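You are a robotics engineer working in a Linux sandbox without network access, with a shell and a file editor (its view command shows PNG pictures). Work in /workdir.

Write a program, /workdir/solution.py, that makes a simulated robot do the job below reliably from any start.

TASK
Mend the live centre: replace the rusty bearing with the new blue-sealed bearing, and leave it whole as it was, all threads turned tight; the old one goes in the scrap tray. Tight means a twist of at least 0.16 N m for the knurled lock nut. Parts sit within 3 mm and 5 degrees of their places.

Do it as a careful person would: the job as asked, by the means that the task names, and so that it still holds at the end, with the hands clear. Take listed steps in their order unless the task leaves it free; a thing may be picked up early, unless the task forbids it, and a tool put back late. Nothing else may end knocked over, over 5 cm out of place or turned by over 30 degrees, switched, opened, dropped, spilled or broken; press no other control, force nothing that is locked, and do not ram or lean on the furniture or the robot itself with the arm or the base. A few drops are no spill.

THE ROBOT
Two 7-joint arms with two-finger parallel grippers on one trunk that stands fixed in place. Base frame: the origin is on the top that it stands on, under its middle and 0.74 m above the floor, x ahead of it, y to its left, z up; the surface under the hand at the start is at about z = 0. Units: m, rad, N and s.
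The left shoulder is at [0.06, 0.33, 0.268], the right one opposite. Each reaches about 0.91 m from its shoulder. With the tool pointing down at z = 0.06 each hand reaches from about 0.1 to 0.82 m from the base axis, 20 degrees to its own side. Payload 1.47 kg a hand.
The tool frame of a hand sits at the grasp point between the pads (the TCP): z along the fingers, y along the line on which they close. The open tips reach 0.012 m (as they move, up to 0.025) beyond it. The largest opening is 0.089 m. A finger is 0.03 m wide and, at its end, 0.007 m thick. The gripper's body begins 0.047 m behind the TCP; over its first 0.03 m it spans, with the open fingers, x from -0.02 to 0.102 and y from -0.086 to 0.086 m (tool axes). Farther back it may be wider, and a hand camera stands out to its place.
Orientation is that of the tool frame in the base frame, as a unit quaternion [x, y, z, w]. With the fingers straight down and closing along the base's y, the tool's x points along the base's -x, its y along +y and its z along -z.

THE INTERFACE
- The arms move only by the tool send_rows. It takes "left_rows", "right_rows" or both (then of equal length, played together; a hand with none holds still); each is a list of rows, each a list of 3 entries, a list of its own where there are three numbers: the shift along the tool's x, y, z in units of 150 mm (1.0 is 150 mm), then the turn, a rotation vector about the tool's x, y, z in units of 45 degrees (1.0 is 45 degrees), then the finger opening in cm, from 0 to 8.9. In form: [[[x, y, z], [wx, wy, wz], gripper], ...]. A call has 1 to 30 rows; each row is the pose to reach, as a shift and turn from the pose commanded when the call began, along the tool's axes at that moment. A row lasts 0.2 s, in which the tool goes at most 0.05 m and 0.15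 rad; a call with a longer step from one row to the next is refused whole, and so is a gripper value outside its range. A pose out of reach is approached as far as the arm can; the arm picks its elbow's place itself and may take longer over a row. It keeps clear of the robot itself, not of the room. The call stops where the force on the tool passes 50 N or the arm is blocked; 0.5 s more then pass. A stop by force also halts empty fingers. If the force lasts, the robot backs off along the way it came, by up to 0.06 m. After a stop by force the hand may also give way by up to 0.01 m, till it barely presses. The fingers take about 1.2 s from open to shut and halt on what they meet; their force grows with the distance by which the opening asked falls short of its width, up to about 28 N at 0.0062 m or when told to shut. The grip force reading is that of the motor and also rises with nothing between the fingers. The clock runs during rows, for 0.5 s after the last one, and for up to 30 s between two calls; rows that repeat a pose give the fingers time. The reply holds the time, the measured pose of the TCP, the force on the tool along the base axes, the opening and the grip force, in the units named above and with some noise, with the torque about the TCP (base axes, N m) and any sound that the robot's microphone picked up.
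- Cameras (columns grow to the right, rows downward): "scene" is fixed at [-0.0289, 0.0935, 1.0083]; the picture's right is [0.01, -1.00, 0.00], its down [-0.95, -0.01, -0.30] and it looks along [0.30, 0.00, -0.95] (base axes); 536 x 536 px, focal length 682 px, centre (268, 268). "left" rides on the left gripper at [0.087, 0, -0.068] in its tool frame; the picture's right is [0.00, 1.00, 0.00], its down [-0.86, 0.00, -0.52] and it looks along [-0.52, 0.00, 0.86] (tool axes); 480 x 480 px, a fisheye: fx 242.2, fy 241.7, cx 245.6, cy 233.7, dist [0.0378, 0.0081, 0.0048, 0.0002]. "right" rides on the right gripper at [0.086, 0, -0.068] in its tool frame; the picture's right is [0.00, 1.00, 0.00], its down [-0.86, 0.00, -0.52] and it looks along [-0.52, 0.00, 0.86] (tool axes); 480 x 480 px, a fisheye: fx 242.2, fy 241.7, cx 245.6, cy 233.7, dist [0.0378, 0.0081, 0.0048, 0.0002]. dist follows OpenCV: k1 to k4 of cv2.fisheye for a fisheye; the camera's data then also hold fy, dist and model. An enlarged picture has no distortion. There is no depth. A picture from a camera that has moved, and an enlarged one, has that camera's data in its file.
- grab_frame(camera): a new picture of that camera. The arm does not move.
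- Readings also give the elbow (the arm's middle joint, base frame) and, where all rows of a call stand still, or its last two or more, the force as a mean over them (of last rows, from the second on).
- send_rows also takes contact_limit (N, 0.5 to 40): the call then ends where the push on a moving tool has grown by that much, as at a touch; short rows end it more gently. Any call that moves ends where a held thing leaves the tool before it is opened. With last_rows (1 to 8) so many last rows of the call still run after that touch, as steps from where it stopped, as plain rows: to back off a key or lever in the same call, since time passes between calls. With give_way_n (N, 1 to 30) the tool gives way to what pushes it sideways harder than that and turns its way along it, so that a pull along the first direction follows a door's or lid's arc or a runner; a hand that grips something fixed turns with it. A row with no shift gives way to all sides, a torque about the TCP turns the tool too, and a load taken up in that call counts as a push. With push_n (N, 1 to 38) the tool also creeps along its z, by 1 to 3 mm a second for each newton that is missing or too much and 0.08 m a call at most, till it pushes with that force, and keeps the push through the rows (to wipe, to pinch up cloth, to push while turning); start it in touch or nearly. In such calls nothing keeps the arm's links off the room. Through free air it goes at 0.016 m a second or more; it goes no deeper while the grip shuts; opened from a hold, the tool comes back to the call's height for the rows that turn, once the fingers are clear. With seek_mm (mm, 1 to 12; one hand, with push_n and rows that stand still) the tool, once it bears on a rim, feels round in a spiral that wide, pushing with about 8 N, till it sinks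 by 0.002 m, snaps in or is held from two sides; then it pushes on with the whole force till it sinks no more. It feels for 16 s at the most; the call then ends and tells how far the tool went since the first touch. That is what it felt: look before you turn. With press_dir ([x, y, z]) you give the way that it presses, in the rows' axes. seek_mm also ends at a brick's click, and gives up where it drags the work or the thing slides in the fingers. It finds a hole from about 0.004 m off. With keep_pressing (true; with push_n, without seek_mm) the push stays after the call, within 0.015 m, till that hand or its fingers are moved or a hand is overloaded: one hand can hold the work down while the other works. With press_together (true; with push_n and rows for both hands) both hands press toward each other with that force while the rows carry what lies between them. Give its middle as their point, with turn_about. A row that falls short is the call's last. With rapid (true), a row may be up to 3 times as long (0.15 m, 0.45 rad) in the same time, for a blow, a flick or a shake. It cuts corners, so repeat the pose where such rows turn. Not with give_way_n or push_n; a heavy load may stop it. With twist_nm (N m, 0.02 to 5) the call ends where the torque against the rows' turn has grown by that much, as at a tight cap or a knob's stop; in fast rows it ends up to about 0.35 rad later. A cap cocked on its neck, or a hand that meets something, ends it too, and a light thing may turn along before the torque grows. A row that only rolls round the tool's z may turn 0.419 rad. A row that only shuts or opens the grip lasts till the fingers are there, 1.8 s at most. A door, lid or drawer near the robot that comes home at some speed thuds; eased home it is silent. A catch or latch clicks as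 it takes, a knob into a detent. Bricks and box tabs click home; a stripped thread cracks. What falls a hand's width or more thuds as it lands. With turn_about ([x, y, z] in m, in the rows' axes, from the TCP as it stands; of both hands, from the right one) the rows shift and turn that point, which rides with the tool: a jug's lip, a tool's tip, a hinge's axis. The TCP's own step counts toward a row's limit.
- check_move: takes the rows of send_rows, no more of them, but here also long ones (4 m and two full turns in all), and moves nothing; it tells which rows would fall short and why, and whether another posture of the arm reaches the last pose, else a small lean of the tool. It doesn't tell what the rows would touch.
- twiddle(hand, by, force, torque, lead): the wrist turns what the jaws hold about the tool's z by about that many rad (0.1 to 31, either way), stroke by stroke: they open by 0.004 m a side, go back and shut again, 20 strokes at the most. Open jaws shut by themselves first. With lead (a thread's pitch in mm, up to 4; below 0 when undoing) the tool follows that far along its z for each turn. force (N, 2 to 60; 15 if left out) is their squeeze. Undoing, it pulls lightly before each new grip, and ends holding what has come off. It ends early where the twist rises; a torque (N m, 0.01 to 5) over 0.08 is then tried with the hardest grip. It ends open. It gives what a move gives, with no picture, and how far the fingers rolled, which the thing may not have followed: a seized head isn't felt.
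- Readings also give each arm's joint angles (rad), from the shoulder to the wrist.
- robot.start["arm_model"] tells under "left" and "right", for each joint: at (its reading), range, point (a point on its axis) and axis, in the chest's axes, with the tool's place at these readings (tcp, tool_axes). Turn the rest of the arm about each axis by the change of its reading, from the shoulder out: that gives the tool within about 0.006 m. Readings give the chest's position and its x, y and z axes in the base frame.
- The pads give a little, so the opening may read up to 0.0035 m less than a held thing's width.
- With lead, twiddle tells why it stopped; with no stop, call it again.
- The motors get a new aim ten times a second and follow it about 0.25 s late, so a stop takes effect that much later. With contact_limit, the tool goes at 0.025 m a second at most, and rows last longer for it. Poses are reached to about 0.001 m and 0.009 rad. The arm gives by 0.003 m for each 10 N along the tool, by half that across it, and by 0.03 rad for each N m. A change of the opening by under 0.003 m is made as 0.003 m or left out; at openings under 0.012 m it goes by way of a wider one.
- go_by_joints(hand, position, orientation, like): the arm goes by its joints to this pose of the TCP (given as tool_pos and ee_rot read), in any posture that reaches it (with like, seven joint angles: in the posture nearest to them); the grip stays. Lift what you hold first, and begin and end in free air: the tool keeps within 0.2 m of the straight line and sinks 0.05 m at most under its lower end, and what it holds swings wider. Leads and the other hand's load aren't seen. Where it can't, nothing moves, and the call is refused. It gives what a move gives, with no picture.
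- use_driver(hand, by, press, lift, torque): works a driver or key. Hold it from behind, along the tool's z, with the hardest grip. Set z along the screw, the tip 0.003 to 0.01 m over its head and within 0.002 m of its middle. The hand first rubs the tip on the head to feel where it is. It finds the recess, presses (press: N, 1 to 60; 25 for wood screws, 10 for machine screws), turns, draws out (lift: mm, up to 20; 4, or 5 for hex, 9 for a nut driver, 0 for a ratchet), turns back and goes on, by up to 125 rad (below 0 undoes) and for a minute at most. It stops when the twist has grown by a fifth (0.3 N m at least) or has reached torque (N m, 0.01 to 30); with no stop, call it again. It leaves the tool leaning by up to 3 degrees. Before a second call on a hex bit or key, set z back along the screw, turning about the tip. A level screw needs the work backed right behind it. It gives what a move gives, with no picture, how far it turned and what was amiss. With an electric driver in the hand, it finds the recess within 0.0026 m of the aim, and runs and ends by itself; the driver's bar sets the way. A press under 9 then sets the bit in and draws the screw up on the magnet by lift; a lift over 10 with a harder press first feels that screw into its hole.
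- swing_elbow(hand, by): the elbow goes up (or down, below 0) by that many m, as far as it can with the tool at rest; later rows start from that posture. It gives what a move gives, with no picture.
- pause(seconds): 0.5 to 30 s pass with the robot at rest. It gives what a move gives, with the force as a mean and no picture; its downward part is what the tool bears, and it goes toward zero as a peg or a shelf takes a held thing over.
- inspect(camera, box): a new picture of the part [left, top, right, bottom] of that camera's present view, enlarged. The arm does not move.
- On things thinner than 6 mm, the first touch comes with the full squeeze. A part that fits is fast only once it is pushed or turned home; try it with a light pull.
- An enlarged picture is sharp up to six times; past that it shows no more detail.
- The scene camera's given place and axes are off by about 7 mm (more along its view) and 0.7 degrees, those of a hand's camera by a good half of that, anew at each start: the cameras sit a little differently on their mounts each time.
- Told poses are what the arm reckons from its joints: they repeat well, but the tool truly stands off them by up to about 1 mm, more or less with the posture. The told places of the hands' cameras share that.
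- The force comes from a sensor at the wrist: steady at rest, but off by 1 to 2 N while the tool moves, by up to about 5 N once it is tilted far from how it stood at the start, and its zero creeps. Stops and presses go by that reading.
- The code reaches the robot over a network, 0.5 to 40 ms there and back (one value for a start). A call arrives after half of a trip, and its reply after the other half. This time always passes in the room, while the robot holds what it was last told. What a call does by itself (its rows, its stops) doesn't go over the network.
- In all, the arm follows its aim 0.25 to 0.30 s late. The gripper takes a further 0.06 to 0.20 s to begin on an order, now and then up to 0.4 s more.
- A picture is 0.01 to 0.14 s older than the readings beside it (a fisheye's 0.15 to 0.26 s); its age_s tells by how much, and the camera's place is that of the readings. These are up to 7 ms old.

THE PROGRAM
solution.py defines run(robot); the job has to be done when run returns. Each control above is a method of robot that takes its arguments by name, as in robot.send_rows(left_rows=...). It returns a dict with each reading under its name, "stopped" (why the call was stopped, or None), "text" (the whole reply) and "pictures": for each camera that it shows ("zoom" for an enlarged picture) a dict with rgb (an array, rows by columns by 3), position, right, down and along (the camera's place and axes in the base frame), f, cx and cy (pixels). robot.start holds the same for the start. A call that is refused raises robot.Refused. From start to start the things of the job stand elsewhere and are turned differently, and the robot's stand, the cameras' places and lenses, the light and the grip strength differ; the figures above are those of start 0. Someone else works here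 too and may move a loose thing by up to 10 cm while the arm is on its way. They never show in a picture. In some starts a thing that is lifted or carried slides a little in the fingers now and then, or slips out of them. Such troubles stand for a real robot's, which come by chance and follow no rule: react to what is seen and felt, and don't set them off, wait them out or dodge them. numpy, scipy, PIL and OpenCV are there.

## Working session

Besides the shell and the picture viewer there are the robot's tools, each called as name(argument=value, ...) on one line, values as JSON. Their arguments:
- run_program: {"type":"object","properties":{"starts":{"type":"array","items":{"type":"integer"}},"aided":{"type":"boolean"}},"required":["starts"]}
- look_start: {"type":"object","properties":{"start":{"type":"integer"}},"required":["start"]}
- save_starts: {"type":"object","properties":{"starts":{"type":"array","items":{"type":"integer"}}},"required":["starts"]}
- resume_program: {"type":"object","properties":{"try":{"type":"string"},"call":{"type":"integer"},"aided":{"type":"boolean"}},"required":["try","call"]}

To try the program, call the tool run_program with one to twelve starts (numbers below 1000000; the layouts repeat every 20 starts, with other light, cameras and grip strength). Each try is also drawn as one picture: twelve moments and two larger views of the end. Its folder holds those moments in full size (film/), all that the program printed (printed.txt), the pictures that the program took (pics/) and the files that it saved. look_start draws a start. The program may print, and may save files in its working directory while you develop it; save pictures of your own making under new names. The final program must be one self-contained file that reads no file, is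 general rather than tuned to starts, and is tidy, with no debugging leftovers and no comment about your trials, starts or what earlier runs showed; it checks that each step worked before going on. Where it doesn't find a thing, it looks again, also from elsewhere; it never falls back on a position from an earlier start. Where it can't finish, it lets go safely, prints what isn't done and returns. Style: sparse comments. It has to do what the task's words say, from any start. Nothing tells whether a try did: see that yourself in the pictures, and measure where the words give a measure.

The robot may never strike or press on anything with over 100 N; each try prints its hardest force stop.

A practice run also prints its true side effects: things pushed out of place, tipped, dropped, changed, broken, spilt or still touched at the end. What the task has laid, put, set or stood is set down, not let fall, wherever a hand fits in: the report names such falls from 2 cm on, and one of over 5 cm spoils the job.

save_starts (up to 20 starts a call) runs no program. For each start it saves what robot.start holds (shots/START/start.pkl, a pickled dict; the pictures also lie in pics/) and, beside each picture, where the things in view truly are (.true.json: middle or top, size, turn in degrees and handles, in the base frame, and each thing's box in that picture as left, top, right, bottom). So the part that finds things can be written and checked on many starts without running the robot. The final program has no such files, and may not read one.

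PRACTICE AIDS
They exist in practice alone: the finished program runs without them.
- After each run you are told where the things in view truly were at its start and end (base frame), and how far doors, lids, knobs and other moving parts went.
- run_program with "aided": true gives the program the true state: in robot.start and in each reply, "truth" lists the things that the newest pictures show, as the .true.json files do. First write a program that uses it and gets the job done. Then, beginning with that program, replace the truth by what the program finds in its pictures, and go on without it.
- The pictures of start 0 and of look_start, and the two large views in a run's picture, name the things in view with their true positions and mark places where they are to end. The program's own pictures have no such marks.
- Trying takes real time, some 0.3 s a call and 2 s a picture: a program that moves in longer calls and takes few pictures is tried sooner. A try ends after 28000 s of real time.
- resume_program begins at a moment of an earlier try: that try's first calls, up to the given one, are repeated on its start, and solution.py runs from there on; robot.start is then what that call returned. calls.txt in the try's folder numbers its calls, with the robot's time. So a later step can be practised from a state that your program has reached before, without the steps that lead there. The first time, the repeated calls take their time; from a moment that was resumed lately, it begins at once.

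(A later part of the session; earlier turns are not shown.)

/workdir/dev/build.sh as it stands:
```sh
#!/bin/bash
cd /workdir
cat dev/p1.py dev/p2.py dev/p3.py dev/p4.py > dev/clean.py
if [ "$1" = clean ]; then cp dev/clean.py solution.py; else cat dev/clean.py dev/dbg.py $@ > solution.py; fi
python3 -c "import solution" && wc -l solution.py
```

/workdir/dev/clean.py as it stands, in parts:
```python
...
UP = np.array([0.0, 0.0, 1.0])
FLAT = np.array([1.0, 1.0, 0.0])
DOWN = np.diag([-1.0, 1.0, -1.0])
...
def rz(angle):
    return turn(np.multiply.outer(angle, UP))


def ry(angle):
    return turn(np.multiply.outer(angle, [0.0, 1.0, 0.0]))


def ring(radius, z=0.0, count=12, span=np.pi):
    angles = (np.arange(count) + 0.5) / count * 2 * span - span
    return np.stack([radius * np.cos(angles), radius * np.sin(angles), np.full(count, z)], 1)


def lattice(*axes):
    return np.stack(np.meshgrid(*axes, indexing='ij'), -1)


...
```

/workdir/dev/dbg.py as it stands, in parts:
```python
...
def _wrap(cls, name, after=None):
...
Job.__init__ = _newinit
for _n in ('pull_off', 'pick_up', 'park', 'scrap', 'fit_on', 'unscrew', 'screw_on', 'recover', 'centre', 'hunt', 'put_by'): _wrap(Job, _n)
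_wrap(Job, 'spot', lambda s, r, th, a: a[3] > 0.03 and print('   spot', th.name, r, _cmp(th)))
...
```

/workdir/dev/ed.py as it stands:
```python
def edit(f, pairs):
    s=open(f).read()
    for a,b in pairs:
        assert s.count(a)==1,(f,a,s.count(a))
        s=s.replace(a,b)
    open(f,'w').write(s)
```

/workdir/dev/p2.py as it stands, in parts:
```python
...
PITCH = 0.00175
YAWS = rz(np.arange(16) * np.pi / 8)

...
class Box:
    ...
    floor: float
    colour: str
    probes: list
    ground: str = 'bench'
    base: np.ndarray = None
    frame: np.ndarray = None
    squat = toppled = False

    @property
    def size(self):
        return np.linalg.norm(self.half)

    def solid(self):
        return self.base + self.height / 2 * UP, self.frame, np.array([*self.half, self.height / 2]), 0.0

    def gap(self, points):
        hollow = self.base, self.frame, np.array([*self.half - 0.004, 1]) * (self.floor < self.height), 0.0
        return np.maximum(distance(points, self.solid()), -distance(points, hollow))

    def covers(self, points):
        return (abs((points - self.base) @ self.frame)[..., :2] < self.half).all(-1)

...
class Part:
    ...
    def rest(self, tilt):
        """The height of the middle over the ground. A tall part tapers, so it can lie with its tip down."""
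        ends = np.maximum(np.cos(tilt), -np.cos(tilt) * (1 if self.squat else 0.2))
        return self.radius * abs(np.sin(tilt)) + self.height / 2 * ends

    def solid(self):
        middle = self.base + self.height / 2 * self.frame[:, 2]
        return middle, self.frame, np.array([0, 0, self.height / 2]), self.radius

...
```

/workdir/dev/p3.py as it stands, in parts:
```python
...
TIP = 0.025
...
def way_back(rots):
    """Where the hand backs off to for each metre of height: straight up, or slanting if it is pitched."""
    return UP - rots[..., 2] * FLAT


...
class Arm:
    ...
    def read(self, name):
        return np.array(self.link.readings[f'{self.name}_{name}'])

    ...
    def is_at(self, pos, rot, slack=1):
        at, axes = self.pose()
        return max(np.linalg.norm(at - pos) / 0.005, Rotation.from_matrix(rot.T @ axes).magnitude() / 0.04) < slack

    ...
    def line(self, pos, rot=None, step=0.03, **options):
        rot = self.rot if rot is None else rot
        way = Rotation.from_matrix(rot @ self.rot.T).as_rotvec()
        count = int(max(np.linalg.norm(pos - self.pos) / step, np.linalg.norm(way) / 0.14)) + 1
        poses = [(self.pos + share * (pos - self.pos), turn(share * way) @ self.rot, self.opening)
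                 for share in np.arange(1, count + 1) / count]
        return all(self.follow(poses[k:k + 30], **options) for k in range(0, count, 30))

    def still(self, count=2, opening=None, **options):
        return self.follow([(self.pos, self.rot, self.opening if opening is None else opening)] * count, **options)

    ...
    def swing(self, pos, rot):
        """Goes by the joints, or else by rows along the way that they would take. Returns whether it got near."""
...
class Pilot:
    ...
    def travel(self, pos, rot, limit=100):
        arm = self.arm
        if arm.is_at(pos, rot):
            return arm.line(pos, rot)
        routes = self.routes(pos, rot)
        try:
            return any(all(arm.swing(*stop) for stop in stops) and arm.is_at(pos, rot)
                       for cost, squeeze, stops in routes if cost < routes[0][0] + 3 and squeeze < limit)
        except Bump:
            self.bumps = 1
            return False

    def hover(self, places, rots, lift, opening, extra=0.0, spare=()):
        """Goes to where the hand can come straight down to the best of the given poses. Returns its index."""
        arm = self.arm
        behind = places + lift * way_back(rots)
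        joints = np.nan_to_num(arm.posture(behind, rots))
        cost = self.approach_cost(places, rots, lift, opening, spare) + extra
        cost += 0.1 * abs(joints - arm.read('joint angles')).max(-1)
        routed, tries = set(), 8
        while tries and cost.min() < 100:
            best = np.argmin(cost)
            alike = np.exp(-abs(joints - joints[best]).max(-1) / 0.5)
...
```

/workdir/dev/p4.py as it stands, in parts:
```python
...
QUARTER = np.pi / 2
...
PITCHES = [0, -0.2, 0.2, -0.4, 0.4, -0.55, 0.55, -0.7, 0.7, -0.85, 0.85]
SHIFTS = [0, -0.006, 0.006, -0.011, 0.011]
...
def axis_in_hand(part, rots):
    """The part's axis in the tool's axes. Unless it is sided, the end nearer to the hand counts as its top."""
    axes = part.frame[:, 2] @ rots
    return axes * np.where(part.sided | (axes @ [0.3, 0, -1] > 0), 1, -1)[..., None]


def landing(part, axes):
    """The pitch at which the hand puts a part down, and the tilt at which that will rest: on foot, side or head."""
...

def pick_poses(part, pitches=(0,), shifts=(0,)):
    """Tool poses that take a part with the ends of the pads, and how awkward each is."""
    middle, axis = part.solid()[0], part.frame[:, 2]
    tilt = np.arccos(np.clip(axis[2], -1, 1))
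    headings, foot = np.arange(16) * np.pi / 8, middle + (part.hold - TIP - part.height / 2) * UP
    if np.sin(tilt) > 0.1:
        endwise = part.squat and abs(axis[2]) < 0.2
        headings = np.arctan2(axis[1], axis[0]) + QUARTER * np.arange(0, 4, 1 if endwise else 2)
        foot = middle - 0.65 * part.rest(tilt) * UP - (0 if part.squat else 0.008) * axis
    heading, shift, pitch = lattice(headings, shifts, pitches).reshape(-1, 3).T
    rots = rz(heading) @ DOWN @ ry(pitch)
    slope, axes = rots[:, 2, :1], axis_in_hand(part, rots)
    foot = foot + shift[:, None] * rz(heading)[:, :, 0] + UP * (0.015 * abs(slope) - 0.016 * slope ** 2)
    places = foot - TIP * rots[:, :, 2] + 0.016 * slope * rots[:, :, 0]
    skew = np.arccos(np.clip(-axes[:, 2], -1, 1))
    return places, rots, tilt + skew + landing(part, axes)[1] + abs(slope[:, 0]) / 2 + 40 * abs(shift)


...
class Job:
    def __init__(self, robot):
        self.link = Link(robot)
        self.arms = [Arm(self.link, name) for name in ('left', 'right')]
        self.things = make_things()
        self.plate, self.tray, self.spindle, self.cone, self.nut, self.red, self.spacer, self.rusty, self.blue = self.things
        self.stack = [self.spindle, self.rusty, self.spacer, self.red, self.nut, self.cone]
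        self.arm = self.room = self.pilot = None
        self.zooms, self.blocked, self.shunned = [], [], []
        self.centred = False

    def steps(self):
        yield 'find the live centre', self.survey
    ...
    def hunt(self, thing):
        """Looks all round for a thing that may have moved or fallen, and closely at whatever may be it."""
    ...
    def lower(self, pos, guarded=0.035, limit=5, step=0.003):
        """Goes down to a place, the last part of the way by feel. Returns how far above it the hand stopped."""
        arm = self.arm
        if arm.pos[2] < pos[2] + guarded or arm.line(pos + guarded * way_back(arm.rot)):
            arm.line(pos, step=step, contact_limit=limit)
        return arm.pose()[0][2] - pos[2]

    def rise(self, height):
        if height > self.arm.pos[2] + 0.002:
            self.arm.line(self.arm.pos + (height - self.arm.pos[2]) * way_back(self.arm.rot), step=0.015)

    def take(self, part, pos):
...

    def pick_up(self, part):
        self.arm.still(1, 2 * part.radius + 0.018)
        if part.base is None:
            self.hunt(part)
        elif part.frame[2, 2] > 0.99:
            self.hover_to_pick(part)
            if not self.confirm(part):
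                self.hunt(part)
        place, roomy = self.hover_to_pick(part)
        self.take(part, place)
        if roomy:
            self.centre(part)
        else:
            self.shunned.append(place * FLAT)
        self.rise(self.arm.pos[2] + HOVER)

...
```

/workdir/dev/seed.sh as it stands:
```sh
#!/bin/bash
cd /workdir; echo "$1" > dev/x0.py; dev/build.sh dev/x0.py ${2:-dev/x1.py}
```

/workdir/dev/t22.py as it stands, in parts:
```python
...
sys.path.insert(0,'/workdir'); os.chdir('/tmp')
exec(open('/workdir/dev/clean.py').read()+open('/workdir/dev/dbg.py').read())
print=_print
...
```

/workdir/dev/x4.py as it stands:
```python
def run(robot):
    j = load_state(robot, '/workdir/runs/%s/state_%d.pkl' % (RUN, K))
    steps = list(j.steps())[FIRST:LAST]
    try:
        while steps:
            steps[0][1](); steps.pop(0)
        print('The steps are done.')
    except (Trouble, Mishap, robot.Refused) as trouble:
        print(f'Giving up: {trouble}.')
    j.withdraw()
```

```bash
cd /workdir && for s in 035_start234 035_start214 033_start144; do echo "== $s"; grep -E "^Trying|^Giving|^The |hover right|hover left" runs/$s/log.txt | tail -32 | cut -c1-170; done
```

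```text
== 035_start234
Trying again: the hand cannot get there.
   hover right [ 0.1415 -0.0565  0.1495] strain 0.02 q [ 1.201 -0.552  0.082  2.782  0.056  0.909  2.805]
The hunt ends: rusty bearing at [0.198 0.016 0.021] tilt 90 true ([0.201, 0.02, 0.02], 55)
Trying again: the hand cannot get there.
   hover right [ 0.1415 -0.0565  0.1495] strain 0.02 q [ 1.199 -0.553  0.087  2.784  0.054  0.911  2.815]
The hunt ends: rusty bearing at [0.197 0.017 0.021] tilt 90 true ([0.201, 0.02, 0.02], 55)
Trying again: the hand cannot get there.
   hover right [ 0.1415 -0.0565  0.1495] strain 0.02 q [ 1.201 -0.553  0.084  2.784  0.052  0.911  2.817]
The hunt ends: rusty bearing at [0.197 0.02  0.021] tilt 90 true ([0.201, 0.02, 0.02], 55)
Trying again: the hand cannot get there.
   hover right [ 0.1415 -0.0565  0.1495] strain 0.02 q [ 1.199 -0.553  0.082  2.782  0.058  0.913  2.805]
The hunt ends: rusty bearing at [0.198 0.016 0.021] tilt 90 true ([0.201, 0.02, 0.02], 55)
Trying again: the hand cannot get there.
   hover right [ 0.1415 -0.0565  0.1495] strain 0.02 q [ 1.203 -0.552  0.08   2.782  0.054  0.911  2.805]
The hunt ends: rusty bearing at [0.198 0.016 0.021] tilt 90 true ([0.201, 0.02, 0.02], 55)
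Trying again: the hand cannot get there.
   hover right [ 0.1415 -0.0565  0.1495] strain 0.02 q [ 1.201 -0.55   0.08   2.779  0.056  0.918  2.803]
The hunt ends: rusty bearing at [0.197 0.02  0.021] tilt 90 true ([0.201, 0.02, 0.02], 55)
Trying again: the hand cannot get there.
   hover right [ 0.1415 -0.0565  0.1495] strain 0.02 q [ 1.201 -0.552  0.08   2.78   0.054  0.913  2.806]
The hunt ends: rusty bearing at [0.198 0.016 0.021] tilt 90 true ([0.201, 0.02, 0.02], 55)
Trying again: the hand cannot get there.
   hover right [ 0.1415 -0.0565  0.1495] strain 0.02 q [ 1.197 -0.55   0.08   2.777  0.056  0.918  2.805]
The hunt ends: rusty bearing at [0.197 0.02  0.021] tilt 90 true ([0.201, 0.02, 0.02], 55)
Trying again: the hand cannot get there.
   hover right [ 0.1415 -0.0565  0.1495] strain 0.02 q [ 1.201 -0.552  0.084  2.78   0.052  0.915  2.808]
The hunt ends: rusty bearing at [0.199 0.016 0.021] tilt 90 true ([0.201, 0.02, 0.02], 55)
Trying again: the hand cannot get there.
   hover right [ 0.1415 -0.0565  0.1495] strain 0.02 q [ 1.197 -0.553  0.087  2.78   0.054  0.913  2.808]
The hunt ends: rusty bearing at [0.197 0.016 0.021] tilt 90 true ([0.201, 0.02, 0.02], 55)
Trying again: the hand cannot get there.
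Giving up: the rusty bearing could not be handled. Not done: put the rusty bearing in the scrap tray; fit the blue bearing; fit the spacer; fit the red bearing; fit the l
== 035_start214
   hover right [ 0.1412 -0.0566  0.1495] strain 1.77 q [ 1.267 -0.55   0.019  2.779  0.007  0.915 -1.864]
The hunt ends: blue bearing at [0.099 0.027 0.006] tilt 0 true ([0.099, 0.027, 0.006], 0)
   hover right [0.0951 0.0229 0.1373] strain 15.22 q [ 1.452 -0.251  0.021  2.585  0.005  0.812 -2.463]
The hunt ends: blue bearing at [0.098 0.027 0.006] tilt 0 true ([0.099, 0.027, 0.006], 0)
   hover right [0.0857 0.0143 0.1398] strain 21.30 q [ 1.534 -0.387  0.026  2.744 -0.222  0.651 -2.204]
Trying again: the fingers met something on the way to the blue bearing.
   hover right [ 0.1412 -0.0566  0.1495] strain 1.77 q [ 1.274 -0.548  0.009  2.779  0.003  0.916 -1.864]
The hunt ends: blue bearing at [0.099 0.027 0.006] tilt 0 true ([0.099, 0.027, 0.006], 0)
   hover right [0.0948 0.0229 0.1373] strain 15.16 q [ 1.443 -0.248  0.03   2.581  0.01   0.813 -2.461]
The hunt ends: blue bearing at [0.099 0.027 0.006] tilt 0 true ([0.099, 0.027, 0.006], 0)
   hover right [0.0947 0.0228 0.1373] strain 15.14 q [ 1.477 -0.251 -0.002  2.585 -0.003  0.808 -2.449]
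Trying again: the fingers met something on the way to the blue bearing.
   hover right [ 0.1412 -0.0566  0.1495] strain 1.77 q [ 1.262 -0.548  0.023  2.78   0.012  0.911 -1.868]
The hunt ends: blue bearing at [0.099 0.027 0.006] tilt 0 true ([0.099, 0.027, 0.006], 0)
Trying again: the hand cannot get there.
   hover right [ 0.1412 -0.0566  0.1495] strain 1.77 q [ 1.272 -0.548  0.009  2.779  0.005  0.915 -1.866]
The hunt ends: blue bearing at [0.099 0.028 0.006] tilt 0 true ([0.099, 0.027, 0.006], 0)
Trying again: the hand cannot get there.
   hover right [ 0.1412 -0.0566  0.1495] strain 1.39 q [ 1.218 -0.55   0.065  2.779  0.04   0.916  2.815]
The hunt ends: blue bearing at [0.099 0.026 0.006] tilt 0 true ([0.099, 0.027, 0.006], 0)
   hover right [ 0.128  -0.0436  0.1415] strain 24.41 q [ 1.159 -0.787  0.017  3.079  0.771  0.583  1.749]
The hunt ends: blue bearing at [0.098 0.027 0.006] tilt 0 true ([0.099, 0.027, 0.006], 0)
   hover right [ 0.1273 -0.0429  0.1415] strain 25.33 q [ 1.176 -0.787  0.002  3.079  0.754  0.574  1.768]
Trying again: the fingers have not closed on the blue bearing as they should.
   hover right [ 0.1412 -0.0566  0.1495] strain 1.39 q [ 1.22  -0.552  0.061  2.782  0.045  0.913  2.812]
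The hunt ends: blue bearing at [0.094 0.042 0.006] tilt 0 true ([0.094, 0.041, 0.006], 0)
   hover right [0.0896 0.0318 0.1373] strain 15.70 q [ 1.515 -0.225 -0.024  2.56  -0.01   0.806 -2.819]
   hover right [0.0904 0.0307 0.1373] strain 16.38 q [ 1.466 -0.225  0.019  2.562  0.009  0.805 -2.836]
Trying again: the fingers met something on the way to the blue bearing.
   hover right [ 0.1412 -0.0566  0.1495] strain 1.55 q [ 1.274 -0.55   0.009  2.782  0.005  0.908 -1.866]
The hunt ends: blue bearing at [0.094 0.041 0.006] tilt 0 true ([0.094, 0.041, 0.006], 0)
Giving up: too many attempts. Not done: fit the blue bearing; fit the spacer; fit the red bearing; fit the lock nut; fit the cone head.
== 033_start144
Trying again: the hand cannot get there.
   hover right [0.2599 0.1601 0.2142] strain 0.00 q [ 1.218  0.209 -0.04   1.82   0.012  1.114  2.744]
The hunt ends: cone head at [0.171 0.32  0.027] tilt 120 true ([0.173, 0.317, 0.027], 120)
Trying again: the hand cannot get there.
   hover right [0.2599 0.1601 0.2142] strain 0.00 q [ 1.232  0.208 -0.054  1.822  0.012  1.11   2.745]
The hunt ends: cone head at [0.172 0.319 0.027] tilt 120 true ([0.173, 0.317, 0.027], 120)
Trying again: the hand cannot get there.
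   hover right [0.2599 0.1601 0.2142] strain 0.00 q [ 1.232  0.208 -0.054  1.822  0.014  1.11   2.744]
The hunt ends: cone head at [0.172 0.32  0.027] tilt 120 true ([0.173, 0.317, 0.027], 120)
Trying again: the hand cannot get there.
   hover right [0.2599 0.1601 0.2142] strain 0.00 q [ 1.23   0.209 -0.054  1.82   0.016  1.112  2.744]
The hunt ends: cone head at [0.172 0.32  0.027] tilt 120 true ([0.173, 0.317, 0.027], 120)
Trying again: the hand cannot get there.
   hover right [0.2599 0.1601 0.2142] strain 0.00 q [ 1.234  0.206 -0.056  1.827  0.014  1.105  2.742]
The hunt ends: cone head at [0.173 0.318 0.027] tilt 120 true ([0.173, 0.317, 0.027], 120)
Trying again: the hand cannot get there.
   hover right [0.2599 0.1601 0.2142] strain 0.00 q [ 1.236  0.209 -0.056  1.819  0.014  1.114  2.745]
The hunt ends: cone head at [0.172 0.32  0.027] tilt 120 true ([0.173, 0.317, 0.027], 120)
Trying again: the hand cannot get there.
   hover right [0.2599 0.1601 0.2142] strain 0.00 q [ 1.239  0.209 -0.059  1.82   0.014  1.114  2.745]
The hunt ends: cone head at [0.171 0.32  0.027] tilt 120 true ([0.173, 0.317, 0.027], 120)
Trying again: the hand cannot get there.
   hover right [0.2599 0.1601 0.2142] strain 0.00 q [ 1.239  0.211 -0.061  1.819  0.014  1.114  2.749]
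The hunt ends: cone head at [0.172 0.32  0.027] tilt 120 true ([0.173, 0.317, 0.027], 120)
Trying again: the hand cannot get there.
   hover right [0.2599 0.1601 0.2142] strain 0.00 q [ 1.237  0.208 -0.059  1.826  0.016  1.107  2.742]
The hunt ends: cone head at [0.172 0.319 0.027] tilt 120 true ([0.173, 0.317, 0.027], 120)
Trying again: the hand cannot get there.
   hover right [0.2599 0.1601 0.2142] strain 0.00 q [ 1.241  0.209 -0.063  1.82   0.012  1.114  2.745]
The hunt ends: cone head at [0.172 0.319 0.027] tilt 120 true ([0.173, 0.317, 0.027], 120)
Trying again: the hand cannot get there.
Giving up: the cone head could not be handled. Not done: fit the cone head.
```

```bash
cd /workdir && python3 - <<'EOF'
exec(open('dev/ed.py').read())
edit('dev/p4.py',[('''def pick_poses(part, pitches=(0,), shifts=(0,)):
    """Tool poses that take a part with the ends of the pads, and how awkward each is."""
    middle, axis = part.solid()[0], part.frame[:, 2]
    tilt = np.arccos(np.clip(axis[2], -1, 1))
    headings, foot = np.arange(16) * np.pi / 8, middle + (part.hold - TIP - part.height / 2) * UP
    if np.sin(tilt) > 0.1:
        endwise = part.squat and abs(axis[2]) < 0.2
        headings = np.arctan2(axis[1], axis[0]) + QUARTER * np.arange(0, 4, 1 if endwise else 2)
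        foot = middle - 0.65 * part.rest(tilt) * UP - (0 if part.squat else 0.008) * axis
    heading, shift, pitch = lattice(headings, shifts, pitches).reshape(-1, 3).T
    rots = rz(heading) @ DOWN @ ry(pitch)
    slope, axes = rots[:, 2, :1], axis_in_hand(part, rots)
    foot = foot + shift[:, None] * rz(heading)[:, :, 0] + UP * (0.015 * abs(slope) - 0.016 * slope ** 2)
    places = foot - TIP * rots[:, :, 2] + 0.016 * slope * rots[:, :, 0]
    skew = np.arccos(np.clip(-axes[:, 2], -1, 1))
    return places, rots, tilt + skew + landing(part, axes)[1] + abs(slope[:, 0]) / 2 + 40 * abs(shift)
''','''def tip_poses(foot, headings, pitches, shifts):
    """Tool poses that bring the fingertips down to a point, and how awkward each is."""
    heading, shift, pitch = lattice(headings, shifts, pitches).reshape(-1, 3).T
    rots = rz(heading) @ DOWN @ ry(pitch)
    slope = rots[:, 2, :1]
    foot = foot + shift[:, None] * rz(heading)[:, :, 0] + UP * (0.015 * abs(slope) - 0.016 * slope ** 2)
    return foot - TIP * rots[:, :, 2] + 0.016 * slope * rots[:, :, 0], rots, abs(slope[:, 0]) / 2 + 40 * abs(shift)


def pick_poses(part, pitches=(0,), shifts=(0,)):
    """Tool poses that take a part with the ends of the pads, and how awkward each is."""
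    middle, axis = part.solid()[0], part.frame[:, 2]
    headings, foot = COMPASS, middle + (part.hold - TIP - part.height / 2) * UP
    if np.sin(part.tilt) > 0.1:
        endwise = part.squat and abs(axis[2]) < 0.2
        headings = np.arctan2(axis[1], axis[0]) + QUARTER * np.arange(0, 4, 1 if endwise else 2)
        foot = middle - 0.65 * part.rest(part.tilt) * UP - (0 if part.squat else 0.008) * axis
    places, rots, awkward = tip_poses(foot, headings, pitches, shifts)
    axes = axis_in_hand(part, rots)
    return places, rots, awkward + part.tilt + np.arccos(np.clip(-axes[:, 2], -1, 1)) + landing(part, axes)[1]
'''),
('''    def pick_up(self, part):
        self.arm.still(1, 2 * part.radius + 0.018)
''','''    def rake(self, part):
        """Drags a part that the fingers cannot get round to a roomier place, with their tips on its top."""
        arm, middle = self.arm, part.solid()[0]
        arm.still(1, 0.0)
        places, rots, awkward = tip_poses(middle + (part.rest(part.tilt) - 0.002) * UP, COMPASS, PITCHES, SHIFTS)
        best = self.pilot.hover(places, rots, 0.06, 0.0, 3 * awkward, [part])
        shifts = ring(0.05, count=16)
        goals = (middle * FLAT + shifts + TIP * UP)[:, None]
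        cost = np.median(self.pilot.cost(goals, YAWS @ DOWN, 2 * part.radius, [part]), 1)
        cost += sum(self.pilot.cost(places[best] + share * shifts, rots[best], 0.0, [part]) for share in (0.5, 1))
        self.lower(places[best] - 0.006 * way_back(arm.rot), 0.03)
        arm.line(arm.pos + shifts[np.argmin(cost)], step=0.003, push_n=6, press_dir=(-UP @ arm.rot).tolist())
        self.rise(arm.pos[2] + 0.06)
        part.base = middle + shifts[np.argmin(cost)]

    def pick_up(self, part):
        self.arm.still(1, 2 * part.radius + 0.018)
''')])
edit('dev/p2.py',[("YAWS = rz(np.arange(16) * np.pi / 8)","COMPASS = np.arange(16) * np.pi / 8\nYAWS = rz(COMPASS)"),
('''    @property
    def shoulder(self):''','''    @property
    def tilt(self):
        return np.arccos(np.clip(self.frame[2, 2], -1, 1))

    @property
    def shoulder(self):''')])
EOF
dev/build.sh; ls runs/035_start234/state* runs/035_start214/state* runs/033_start144/state* | xargs -n1 basename | tr '\n' ' '; grep -n "examine" runs/035_start234/log.txt | tail -2 | cut -c1-250; grep -n "examine" runs/033_start144/log.txt | tail -1 | cut -c1-250;  grep -n "^>> fit_on blue\|^The test\|^Trying" runs/035_start214/log.txt | head -40
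```

```text
1489 solution.py
state_131.pkl state_144.pkl state_151.pkl state_157.pkl state_164.pkl state_171.pkl state_178.pkl state_185.pkl state_230.pkl state_241.pkl state_255.pkl state_26.pkl state_294.pkl state_32.pkl state_327.pkl state_340.pkl state_353.pkl state_366.pkl state_39.pkl state_404.pkl state_417.pkl state_429.pkl state_442.pkl state_503.pkl state_510.pkl state_535.pkl state_542.pkl state_549.pkl state_556.pkl state_563.pkl state_648.pkl state_661.pkl state_693.pkl state_710.pkl state_727.pkl state_744.pkl state_761.pkl state_778.pkl state_795.pkl state_812.pkl state_829.pkl state_846.pkl state_863.pkl state_92.pkl state_1047.pkl state_1154.pkl state_1331.pkl state_142.pkl state_1429.pkl state_151.pkl state_16.pkl state_168.pkl state_176.pkl state_183.pkl state_190.pkl state_199.pkl state_208.pkl state_224.pkl state_239.pkl state_24.pkl state_281.pkl state_439.pkl state_565.pkl state_67.pkl state_740.pkl state_80.pkl state_87.pkl state_929.pkl state_132.pkl state_147.pkl state_154.pkl state_162.pkl state_171.pkl state_18.pkl state_180.pkl state_189.pkl state_198.pkl state_238.pkl state_26.pkl state_272.pkl state_306.pkl state_340.pkl state_35.pkl state_369.pkl state_403.pkl state_437.pkl state_473.pkl state_507.pkl state_536.pkl state_570.pkl state_90.pkl 514:   examine rusty bearing True [0.1952 0.0178 0.021 ] est [0.1946 0.012  0.021 ] true [0.201, 0.02, 0.02] tilt 55 z [-0.005, 0.045] @747 err [-2.1 -3.8  1. ] [0.7071 0.7071 0.    ]
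544:   examine rusty bearing True [0.1986 0.016  0.021 ] est [0.193  0.0119 0.021 ] true [0.201, 0.02, 0.02] tilt 55 z [-0.005, 0.045] @787 err [-3.7 -3.8  1. ] [0.7071 0.7071 0.    ]
962:   examine cone head True [0.1718 0.317  0.027 ] est [0.1795 0.3573 0.0491] true [0.173, 0.317, 0.027] tilt 120 z [-0.021, 0.076] @1271 err [-1.   2.4 -0. ] [-0.1694 -0.8515 -0.4962]
32:The test lets the cone head fall at 17 of 18 [ 0.306 -0.454  0.33 ]
36:Trying again: the cone head has slipped out.
171:Trying again: the red bearing has slipped out.
251:>> fit_on blue bearing t=410 #224
271:The test lets the blue bearing fall at 4 of 9 [0.099 0.007 0.25 ]
275:Trying again: the blue bearing has slipped out.
308:>> fit_on blue bearing t=488 #281
452:Trying again: the fingers met something on the way to the blue bearing.
483:>> fit_on blue bearing t=668 #439
583:Trying again: the fingers met something on the way to the blue bearing.
614:>> fit_on blue bearing t=821 #565
774:Trying again: the fingers met something on the way to the blue bearing.
805:>> fit_on blue bearing t=1016 #740
985:Trying again: the fingers met something on the way to the blue bearing.
1016:>> fit_on blue bearing t=1229 #929
1118:Trying again: the hand cannot get there.
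1149:>> fit_on blue bearing t=1358 #1047
1242:Trying again: the hand cannot get there.
1270:>> fit_on blue bearing t=1475 #1154
1428:Trying again: the fingers have not closed on the blue bearing as they should.
1461:>> fit_on blue bearing t=1676 #1331
1540:Trying again: the fingers met something on the way to the blue bearing.
1572:>> fit_on blue bearing t=1797 #1429
```

```bash
cd /workdir && for a in "035_start234 272 rusty" "035_start214 281 blue" "033_start144 693 cone"; do set -- $a; echo "== $a"; python3 dev/t22.py $1 $2 "j.arm.still=lambda *a,**k:0; j.arm.opening=0.0; print(j.$3.base,j.$3.frame[:,2]); j.rake(j.$3)" 5 | cut -c1-260 | tail -n +3; echo; python3 dev/t22.py $1 $2 "j.arm.opening=2*j.$3.radius+0.018; j.hover_to_pick(j.$3)" 3 | cut -c1-260 | sed -n 3,5p; done
```

```text
== 035_start234 272 rusty
[0.1938 0.012  0.021 ] [0.7071 0.7071 0.    ]
22.65 (19.8 0.2 2.3) [0.1844 0.0027 0.0688] pitch -0.70 [ 1.28 -0.62 -0.    3.05 -1.37  0.31 -1.39] | spindle:s6:10 spindle:s11:-2 cells:s1:-11 cells:s2:-11 cells:s3:-1 cells:s4:-3 cells:s5:3 cells:s8:0 cells:s13:2 effort 0.0
22.66 (19.0 0.8 2.4) [0.1826 0.0008 0.0678] pitch -0.85 [ 1.4  -0.66 -0.    3.1  -1.67  0.45 -1.03] | plate:s12:10 spindle:s6:1 spindle:s7:-1 spindle:s11:-2 solid2:s10:8 cells:s1:-9 cells:s2:-10 cells:s3:-1 cells:s4:-3 cells:s5:7 cells:s8:3 effort 0.0
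25.95 (22.4 1.0 2.4) [ 0.198  -0.0056  0.0678] pitch -0.85 [ 1.02 -0.67 -0.    3.11  1.72  0.41  1.03] | spindle:s9:4 spindle:s10:-1 spacer:s12:4 cells:s1:-12 cells:s2:-8 cells:s3:-5 cells:s4:-1 cells:s5:-4 cells:s7:3 cells:s8:5 cells:s13:2 effort 0.0
30.44 (27.7 0.5 1.8) [0.1861 0.0044 0.0678] pitch -0.85 [ 1.38 -0.63 -0.    3.08 -1.7   0.44 -1.  ] | plate:s12:8 spindle:s6:5 spindle:s7:0 spindle:s11:-6 cells:s1:-13 cells:s2:-14 cells:s3:-5 cells:s4:-7 cells:s5:2 cells:s8:-1 effort 0.0
34.18 (31.0 0.4 2.4) [0.1778 0.0079 0.0678] pitch -0.85 [ 1.77 -0.34 -0.    2.85 -1.22  0.9  -0.82] | plate:s12:7 spindle:s6:-1 spindle:s7:-2 solid0:s12:-5 solid2:s10:2 solid2:s11:-13 solid2:s12:4 cells:s1:-8 cells:s2:-11 cells:s3:-2 cells:s4:-6 cells:s5:6 cel
0 max 187.90 mean 35.98 20 cells:s0:-26 cells:s1:-10 cells:s2:-8 cells:s3:-17 cells:s4:-12 cells:s5:-25 cells:s6:-8 cells:s7:6 cells:s8:-43 cells:s9:-33 cells:s10:-21 cells:s11:-31 cells:s12:-60 effort 0.0
0.17 max 38.75 mean 5.31 20 cells:s0:5 cells:s1:1 cells:s2:-5 cells:s3:-9 cells:s4:-11 cells:s5:-1 cells:s8:-14 cells:s9:-9 cells:s10:8 cells:s11:5 cells:s12:-21 effort 0.0
0.2 max 12.65 mean 2.46 24 cells:s1:2 cells:s2:-5 cells:s3:3 cells:s4:-3 cells:s5:8 cells:s8:-5 cells:s9:-3 cells:s10:7 effort 0.0
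0.25 max 36.68 mean 7.69 42 cells:s0:4 cells:s1:-17 cells:s2:-29 cells:s3:-2 cells:s4:-5 cells:s5:-4 cells:s8:-7 effort 0.0
0.33 max 144.60 mean 28.76 45 cells:s0:-19 cells:s1:-42 cells:s2:-46 cells:s3:-28 cells:s4:-36 cells:s5:-21 cells:s6:-4 cells:s8:-28 cells:s9:-7 effort 0.0
0.42 max 275.25 mean 19.47 78 cells:s0:-38 cells:s1:-52 cells:s2:-51 cells:s3:-49 cells:s4:-51 cells:s5:-49 cells:s6:-15 cells:s8:-51 cells:s9:-19 effort 0.0

148.32 (132.6 3.3 12.0) [0.1965 0.0147 0.0361] pitch -0.70 [ 1.39 -0.82 -0.    3.13 -1.05  0.43 -1.65] | plate:s12:-7 spindle:s7:-4 spindle:s11:-22 spindle:s12:-2 cells:s0:-9 cells:s1:-34 cells:s2:-45 cells:s3:-13 cells:s4:-37 cells:s5:-11 cells:s8:-29 cells:s
176.00 (155.5 8.4 12.0) [0.1965 0.0147 0.0361] pitch 0.70 [ 1.39 -0.82 -0.    3.13 -1.05  0.43  1.49] | spindle:s10:-4 spindle:s13:-28 cells:s0:-9 cells:s1:-37 cells:s2:-13 cells:s3:-45 cells:s4:-34 cells:s5:-29 cells:s6:-6 cells:s8:-11 cells:s11:-6 cells:s12:
183.16 (168.2 1.9 12.6) [0.2    0.0182 0.0361] pitch -0.70 [ 1.36 -0.79 -0.    3.12 -1.08  0.41 -1.64] | plate:s12:-7 spindle:s7:-0 spindle:s11:-25 spindle:s12:-6 cells:s0:-20 cells:s1:-39 cells:s2:-50 cells:s3:-21 cells:s4:-40 cells:s5:-16 cells:s6:7 cells:s8
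== 035_start214 281 blue
[0.0988 0.0272 0.    ] [0. 0. 1.]
12.84 (6.7 3.8 2.3) [0.0852 0.0408 0.0388] pitch 0.70 [ 1.78  0.4   0.    1.94 -0.36  1.42  2.74] | solid1:s10:9 solid1:s18:4 solid2:s9:0 solid2:s10:-7 cells:s7:1 effort 0.0
13.08 (6.7 3.8 2.3) [0.0852 0.0408 0.0388] pitch -0.70 [ 1.78  0.4   0.    1.94 -0.36  1.42 -0.4 ] | solid1:s7:9 solid1:s18:4 solid2:s6:0 solid2:s7:-7 cells:s10:1 effort 0.0
13.61 (8.7 3.1 1.7) [0.0888 0.0373 0.0388] pitch 0.70 [ 1.78  0.39  0.    1.96 -0.36  1.41  2.74] | solid1:s10:8 solid1:s18:6 solid2:s9:-3 solid2:s10:-10 cells:s7:1 effort 0.0
13.86 (8.7 3.1 1.7) [0.0888 0.0373 0.0388] pitch -0.70 [ 1.78  0.39  0.    1.96 -0.36  1.41 -0.4 ] | solid1:s7:8 solid1:s18:6 solid2:s6:-3 solid2:s7:-10 cells:s10:1 effort 0.0
14.55 (11.9 0.4 2.1) [0.0869 0.0392 0.0392] pitch 0.55 [ 1.73  0.27  0.    2.1  -0.33  1.25  2.7 ] | solid1:s10:10 solid2:s9:-5 solid2:s10:-15 cells:s7:-1 cells:s12:10 effort 0.0
0 max 6.33 mean 1.68 23 other:s16:3 cells:s7:-12 effort 0.0
0.17 max 3.75 mean 1.57 59 other:s15:9 other:s16:2 solid1:s18:-4 effort 0.0
0.2 max 3.75 mean 1.32 59 other:s15:9 other:s16:2 solid1:s18:-4 effort 0.0
0.25 max 3.75 mean 1.33 59 other:s15:9 other:s16:2 solid1:s18:-4 effort 0.0
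0.33 max 5.11 mean 1.92 47 other:s15:-4 other:s16:-4 solid1:s18:8 effort 0.0
0.42 max 16.01 mean 3.06 75 other:s7:-2 other:s14:-5 other:s15:-15 other:s16:-8 effort 0.0

32.45 (16.9 5.0 10.4) [0.0852 0.0408 0.0291] pitch 0.70 [ 1.82  0.42  0.    1.78 -0.33  1.57  2.72] | solid0:s2:9 solid0:s8:-9 solid0:s9:2 solid1:s9:-1 solid1:s10:8 solid1:s18:2 solid2:s9:-10 solid2:s10:-7 cells:s1:9 cells:s3:4 cells:s5:-2 cells:s6:8 cells:s7:
32.80 (18.1 4.8 9.8) [0.0888 0.0373 0.0291] pitch 0.70 [ 1.82  0.41  0.    1.8  -0.34  1.56  2.72] | solid0:s8:-6 solid0:s9:2 solid1:s9:-0 solid1:s10:7 solid1:s18:4 solid2:s9:-11 solid2:s10:-10 cells:s1:7 cells:s3:2 cells:s5:-3 cells:s6:4 cells:s7:7 effort 0.0
33.32 (22.7 0.8 9.8) [0.0869 0.0392 0.0295] pitch 0.55 [ 1.77  0.27  0.    1.97 -0.3   1.39  2.68] | solid0:s2:8 solid0:s8:-7 solid0:s9:6 solid1:s9:2 solid1:s10:8 solid2:s9:-15 solid2:s10:-15 cells:s1:9 cells:s3:3 cells:s5:-2 cells:s6:3 cells:s7:3 effort 0.0
== 033_start144 693 cone
[0.1796 0.3574 0.0491] [-0.1694 -0.8515 -0.4962]
0.95 (0.0 0.0 0.8) [0.1775 0.3172 0.0811] pitch -0.55 [1.17 0.71 0.   1.35 0.61 1.16 1.29] |  effort 0.0
0.97 (0.0 0.0 0.8) [0.178  0.3195 0.0811] pitch -0.55 [1.16 1.06 0.   0.72 0.5  1.59 1.12] |  effort 0.0
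1.13 (0.0 0.0 1.0) [0.1779 0.3136 0.0808] pitch -0.70 [1.17 0.5  0.   1.75 0.94 0.83 1.32] |  effort 0.0
1.14 (0.0 0.0 1.0) [0.1797 0.3163 0.0808] pitch -0.70 [1.11 0.74 0.   1.34 0.75 1.23 1.18] |  effort 0.0
1.17 (0.0 0.2 0.8) [0.1763 0.3153 0.0811] pitch -0.55 [1.22 0.52 0.   1.7  0.71 0.81 1.53] |  effort 0.0
0 max 83.58 mean 41.35 10 other:s0:3 other:s1:-9 other:s2:-14 other:s3:5 other:s4:1 other:s5:-6 other:s6:2 other:s7:7 other:s8:-15 other:s9:-20 other:s10:-31 other:s13:-32 other:s14:-13 other:s15:-5 other:s16:6 effort 0.0
0.17 max 77.01 mean 20.32 11 other:s0:4 other:s1:-10 other:s2:-15 other:s3:5 other:s4:1 other:s5:-6 other:s6:3 other:s7:9 other:s8:-15 other:s9:-19 other:s10:-29 other:s13:-30 other:s14:-10 other:s15:-1 effort 0.0
0.2 max 70.88 mean 20.11 12 other:s0:4 other:s1:-11 other:s2:-15 other:s3:4 other:s4:-0 other:s5:-5 other:s6:4 other:s8:-14 other:s9:-17 other:s10:-27 other:s13:-29 other:s14:-8 other:s15:2 effort 0.0
0.25 max 61.90 mean 19.66 12 other:s0:6 other:s1:-9 other:s2:-14 other:s3:5 other:s4:2 other:s5:-3 other:s6:6 other:s8:-12 other:s9:-15 other:s10:-25 other:s13:-27 other:s14:-6 other:s15:4 effort 0.0
0.33 max 56.44 mean 18.47 11 other:s0:9 other:s1:-6 other:s2:-11 other:s3:8 other:s4:4 other:s5:-1 other:s6:8 other:s8:-10 other:s9:-15 other:s10:-26 other:s13:-25 other:s14:-7 other:s15:2 effort 0.0
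0.42 max 10000.00 mean 6566.80 30  effort 10000.0

226.81 (66.7 138.9 21.0) [0.1705 0.3116 0.0423] pitch 0.40 [ 1.4   0.31  0.    2.02 -0.03  0.41  0.05] | other:s14:-6 other:s15:-41 other:s16:-38 other:s17:4 solid3:s5:3 solid3:s6:-13 solid3:s7:-2 effort 0.0
243.79 (74.4 148.8 20.4) [0.1715 0.3165 0.0423] pitch 0.40 [ 1.4   0.32  0.    2.   -0.03  0.42  0.05] | other:s14:-7 other:s15:-43 other:s16:-41 other:s17:-0 solid3:s5:3 solid3:s6:-14 solid3:s7:-4 effort 0.0
263.90 (83.3 160.7 19.6) [0.1726 0.3224 0.0423] pitch 0.40 [ 1.4   0.34  0.    1.97 -0.03  0.43  0.05] | other:s14:-7 other:s15:-45 other:s16:-45 other:s17:-5 solid3:s5:4 solid3:s6:-15 solid3:s7:-5 effort 0.0
```

```bash
cd /workdir && python3 - <<'EOF'
exec(open('dev/ed.py').read())
edit('dev/p3.py',[('''        routes = self.routes(pos, rot)
        try:
            return any(all(arm.swing(*stop) for stop in stops) and arm.is_at(pos, rot)
                       for cost, squeeze, stops in routes if cost < routes[0][0] + 3 and squeeze < limit)
        except Bump:
            self.bumps = 1
            return False
''','''        routes = self.routes(pos, rot)
        routes = [stops for cost, squeeze, stops in routes if cost < routes[0][0] + 3 and squeeze < limit]
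        try:
            if any(all(arm.swing(*stop) for stop in stops) and arm.is_at(pos, rot) for stops in routes):
                return True
        except Bump:
            self.bumps = 1
        if routes:
            self.back_out()
        return False

    def back_out(self):
        """Moves a little toward where the hand has more room, and more room to rise."""
        arm = self.arm
        places = arm.pos + np.vstack([ring(0.035), ring(0.02, 0.02)])
        cost = sum(self.cost(places + lift * UP, arm.rot, arm.opening) / share for lift, share in ((0, 1), (0.08, 2)))
        arm.line(places[np.argmin(cost)], step=0.005, contact_limit=6)
''')])
edit('dev/p4.py',[("shifts = ring(0.05, count=16)","shifts = ring(0.04, count=16)"),
('''    def pick_up(self, part):
        self.arm.still(1, 2 * part.radius + 0.018)
''','''    def pick_up(self, part):
        self.misses += 1
        if self.misses % 3 == 0:
            self.rake(part)
            self.hunt(part)
        self.arm.still(1, 2 * part.radius + 0.018)
'''),
('''        self.take(part, place)
        if roomy:''','''        self.take(part, place)
        self.misses = 0
        if roomy:'''),
("        self.centred = False\n\n    def steps","        self.centred, self.misses = False, 0\n\n    def steps")])
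edit('dev/dbg.py',[("'hunt', 'put_by')","'hunt', 'put_by', 'rake')")])
EOF
cat >> dev/dbg.py <<'EOF'
_wrap(Pilot, 'back_out')
EOF
sed -i 's/^    steps = list(j.steps())\[FIRST:LAST\]/    j.misses = globals().get("MISSES", 0)\n&/' dev/x4.py
dev/seed.sh "RUN,K,FIRST,LAST,MISSES='035_start234',272,5,6,2" dev/x4.py
```

```text
1517 solution.py
```

resume_program(try="035_start234", call=272, aided=true)

```text
start 234: the program ran to its end; ended at 446 s after 9 calls; force stops 2, the hardest at 54 N; side effects: centre bearing old was dropped, not set down; picture: runs/039_start234/film.png
truly, at the start (base frame, m): blue-sealed bearing middle [0.044, 0.141, 0.006], turned 24.0 degrees; cone head middle [0.141, -0.057, 0.076], turned -45.0 degrees; centre scrap top [0.354, -0.269, 0.004], turned -45.0 degrees; blue valve middle [0.481, -0.382, 0.038], turned -45.0 degrees; leaflet middle [0.355, 0.022, 0.133], turned -35.0 degrees; red valve middle [0.523, -0.424, 0.038], turned -45.0 degrees; yellow valve middle [0.566, -0.466, 0.038], turned -45.0 degrees; valve block middle [0.523, -0.424, 0.008], turned -45.0 degrees; scrap tray middle [0.354, -0.269, 0.014], turned -45.0 degrees
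truly, at the end (base frame, m): blue-sealed bearing middle [0.044, 0.141, 0.006], turned 24.0 degrees; brass spacer middle [0.221, -0.117, 0.009], turned -45.0 degrees; red-sealed bearing middle [-0.077, -0.085, 0.006], turned 0.0 degrees; cone head middle [0.307, -0.454, 0.044], turned -112.0 degrees; knurled lock nut middle [0.268, -0.154, 0.007], turned 38.0 degrees; rusty bearing middle [0.201, 0.02, 0.02], turned -93.0 degrees; centre scrap top [0.354, -0.269, 0.004], turned -45.0 degrees; leaflet middle [0.358, 0.026, 0.133], turned -36.0 degrees; scrap tray middle [0.354, -0.269, 0.014], turned -45.0 degrees
Giving up: the rusty bearing is not to be found.
```

```bash
cd /workdir && cut -c1-220 runs/039_start234/log.txt | head -60
```

```text
>> scrap rusty bearing t=424 #272
>> pick_up rusty bearing t=424 #272
>> rake rusty bearing t=424 #272
      #273 425.9 send1 p=[0.1946, -0.1374, 0.3302] yaw=-91 tilt=0.3 F=[-0.5, 0.2, -0.1] Tz=0.000 w=0.0000  
   SQUEEZE 5.5 cost 8.7 [ 0.1945 -0.1375  0.33  ] [ 0.1507 -0.031   0.1278] None
      #274 431.7 go_b p=[0.1505, -0.0309, 0.1994] yaw=-134 tilt=48.8 F=[-0.5, 0.2, 0.0] Tz=-0.050 w=0.0000  
      #275 433.2 go_b p=[0.1508, -0.0315, 0.1279] yaw=-135 tilt=49.0 F=[-0.6, 0.3, 0.1] Tz=-0.070 w=0.0000  
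   hover right [ 0.1507 -0.031   0.1278] strain 14.18 q [ 1.368 -0.663  0.035  3.101 -1.674  0.433 -1.012]
      #277 434.3 send2 p=[0.1702, -0.0116, 0.0914] yaw=-135 tilt=49.0 F=[-0.5, 0.3, 0.0] Tz=-0.060 w=0.0000  
      #278 437.3 send13 p=[0.1836, 0.0021, 0.0689] yaw=-135 tilt=48.6 F=[0.5, 2.5, 1.6] Tz=-0.100 w=0.0000 {'contact_limit': 5} stopped in row 12 (right hand): the force on the tool change
      #279 440.4 send14 p=[0.1742, -0.0012, 0.0761] yaw=-134 tilt=49.2 F=[0.4, 0.7, 0.5] Tz=-0.040 w=0.0000 {'push_n': 6} stopped in row 13 (right hand): the force on the tool passed
      #280 441.3 send6 p=[0.1741, -0.0015, 0.0766] yaw=-135 tilt=49.4 F=[-0.6, 0.2, -0.2] Tz=-0.070 w=0.0000  stopped in row 2 (right hand): the force on the tool passed 
>> hunt rusty bearing t=441 #280
   SQUEEZE 113.5 cost 161.2 [ 0.1741 -0.0015  0.0766] [ 0.1148 -0.0925  0.3   ] None
   SQUEEZE 124.1 cost 184.9 [ 0.1741 -0.0015  0.0766] [ 0.0648 -0.0059  0.3   ] None
   SQUEEZE 144.0 cost 203.1 [ 0.1741 -0.0015  0.0766] [ 0.2148 -0.0925  0.3   ] None
   SQUEEZE 113.5 cost 155.8 [ 0.1741 -0.0015  0.0766] [ 0.0915 -0.1431  0.3   ] None
   SQUEEZE 113.5 cost 161.0 [ 0.1741 -0.0015  0.0766] [ 0.0415 -0.0565  0.3   ] None
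   SQUEEZE 165.8 cost 244.2 [ 0.1741 -0.0015  0.0766] [0.0915 0.0301 0.3   ] None
   SQUEEZE 113.5 cost 161.5 [ 0.1741 -0.0015  0.0766] [ 0.1915 -0.1431  0.3   ] None
   SQUEEZE 80.7 cost 103.4 [ 0.1741 -0.0015  0.0766] [-0.0852 -0.1467  0.3   ] None
   SQUEEZE 113.5 cost 152.8 [ 0.1741 -0.0015  0.0766] [ 0.0148 -0.1467  0.3   ] None
   SQUEEZE 118.1 cost 141.0 [ 0.1741 -0.0015  0.0766] [ 0.2183 -0.2333  0.3   ] None
   SQUEEZE 143.6 cost 195.7 [ 0.1741 -0.0015  0.0766] [ 0.2683 -0.1467  0.3   ] None
   SQUEEZE 173.6 cost 214.9 [ 0.1741 -0.0015  0.0766] [ 0.3683 -0.1467  0.3   ] None
   SQUEEZE 182.9 cost 219.9 [ 0.1741 -0.0015  0.0766] [ 0.4183 -0.2333  0.3   ] None
   SQUEEZE 154.1 cost 183.9 [ 0.1741 -0.0015  0.0766] [ 0.3683 -0.3199  0.3   ] None
   SQUEEZE 136.5 cost 158.8 [ 0.1741 -0.0015  0.0766] [ 0.2683 -0.3199  0.3   ] None
   SQUEEZE 182.1 cost 249.7 [ 0.1741 -0.0015  0.0766] [0.0648 0.1203 0.3   ] None
   SQUEEZE 133.7 cost 192.8 [ 0.1741 -0.0015  0.0766] [0.0148 0.0337 0.3   ] None
Giving up: the rusty bearing is not to be found.
      #281 446.4 send13 p=[0.0981, -0.0809, 0.2195] yaw=-135 tilt=49.7 F=[-0.7, 0.0, -0.3] Tz=-0.080 w=0.0000  
```

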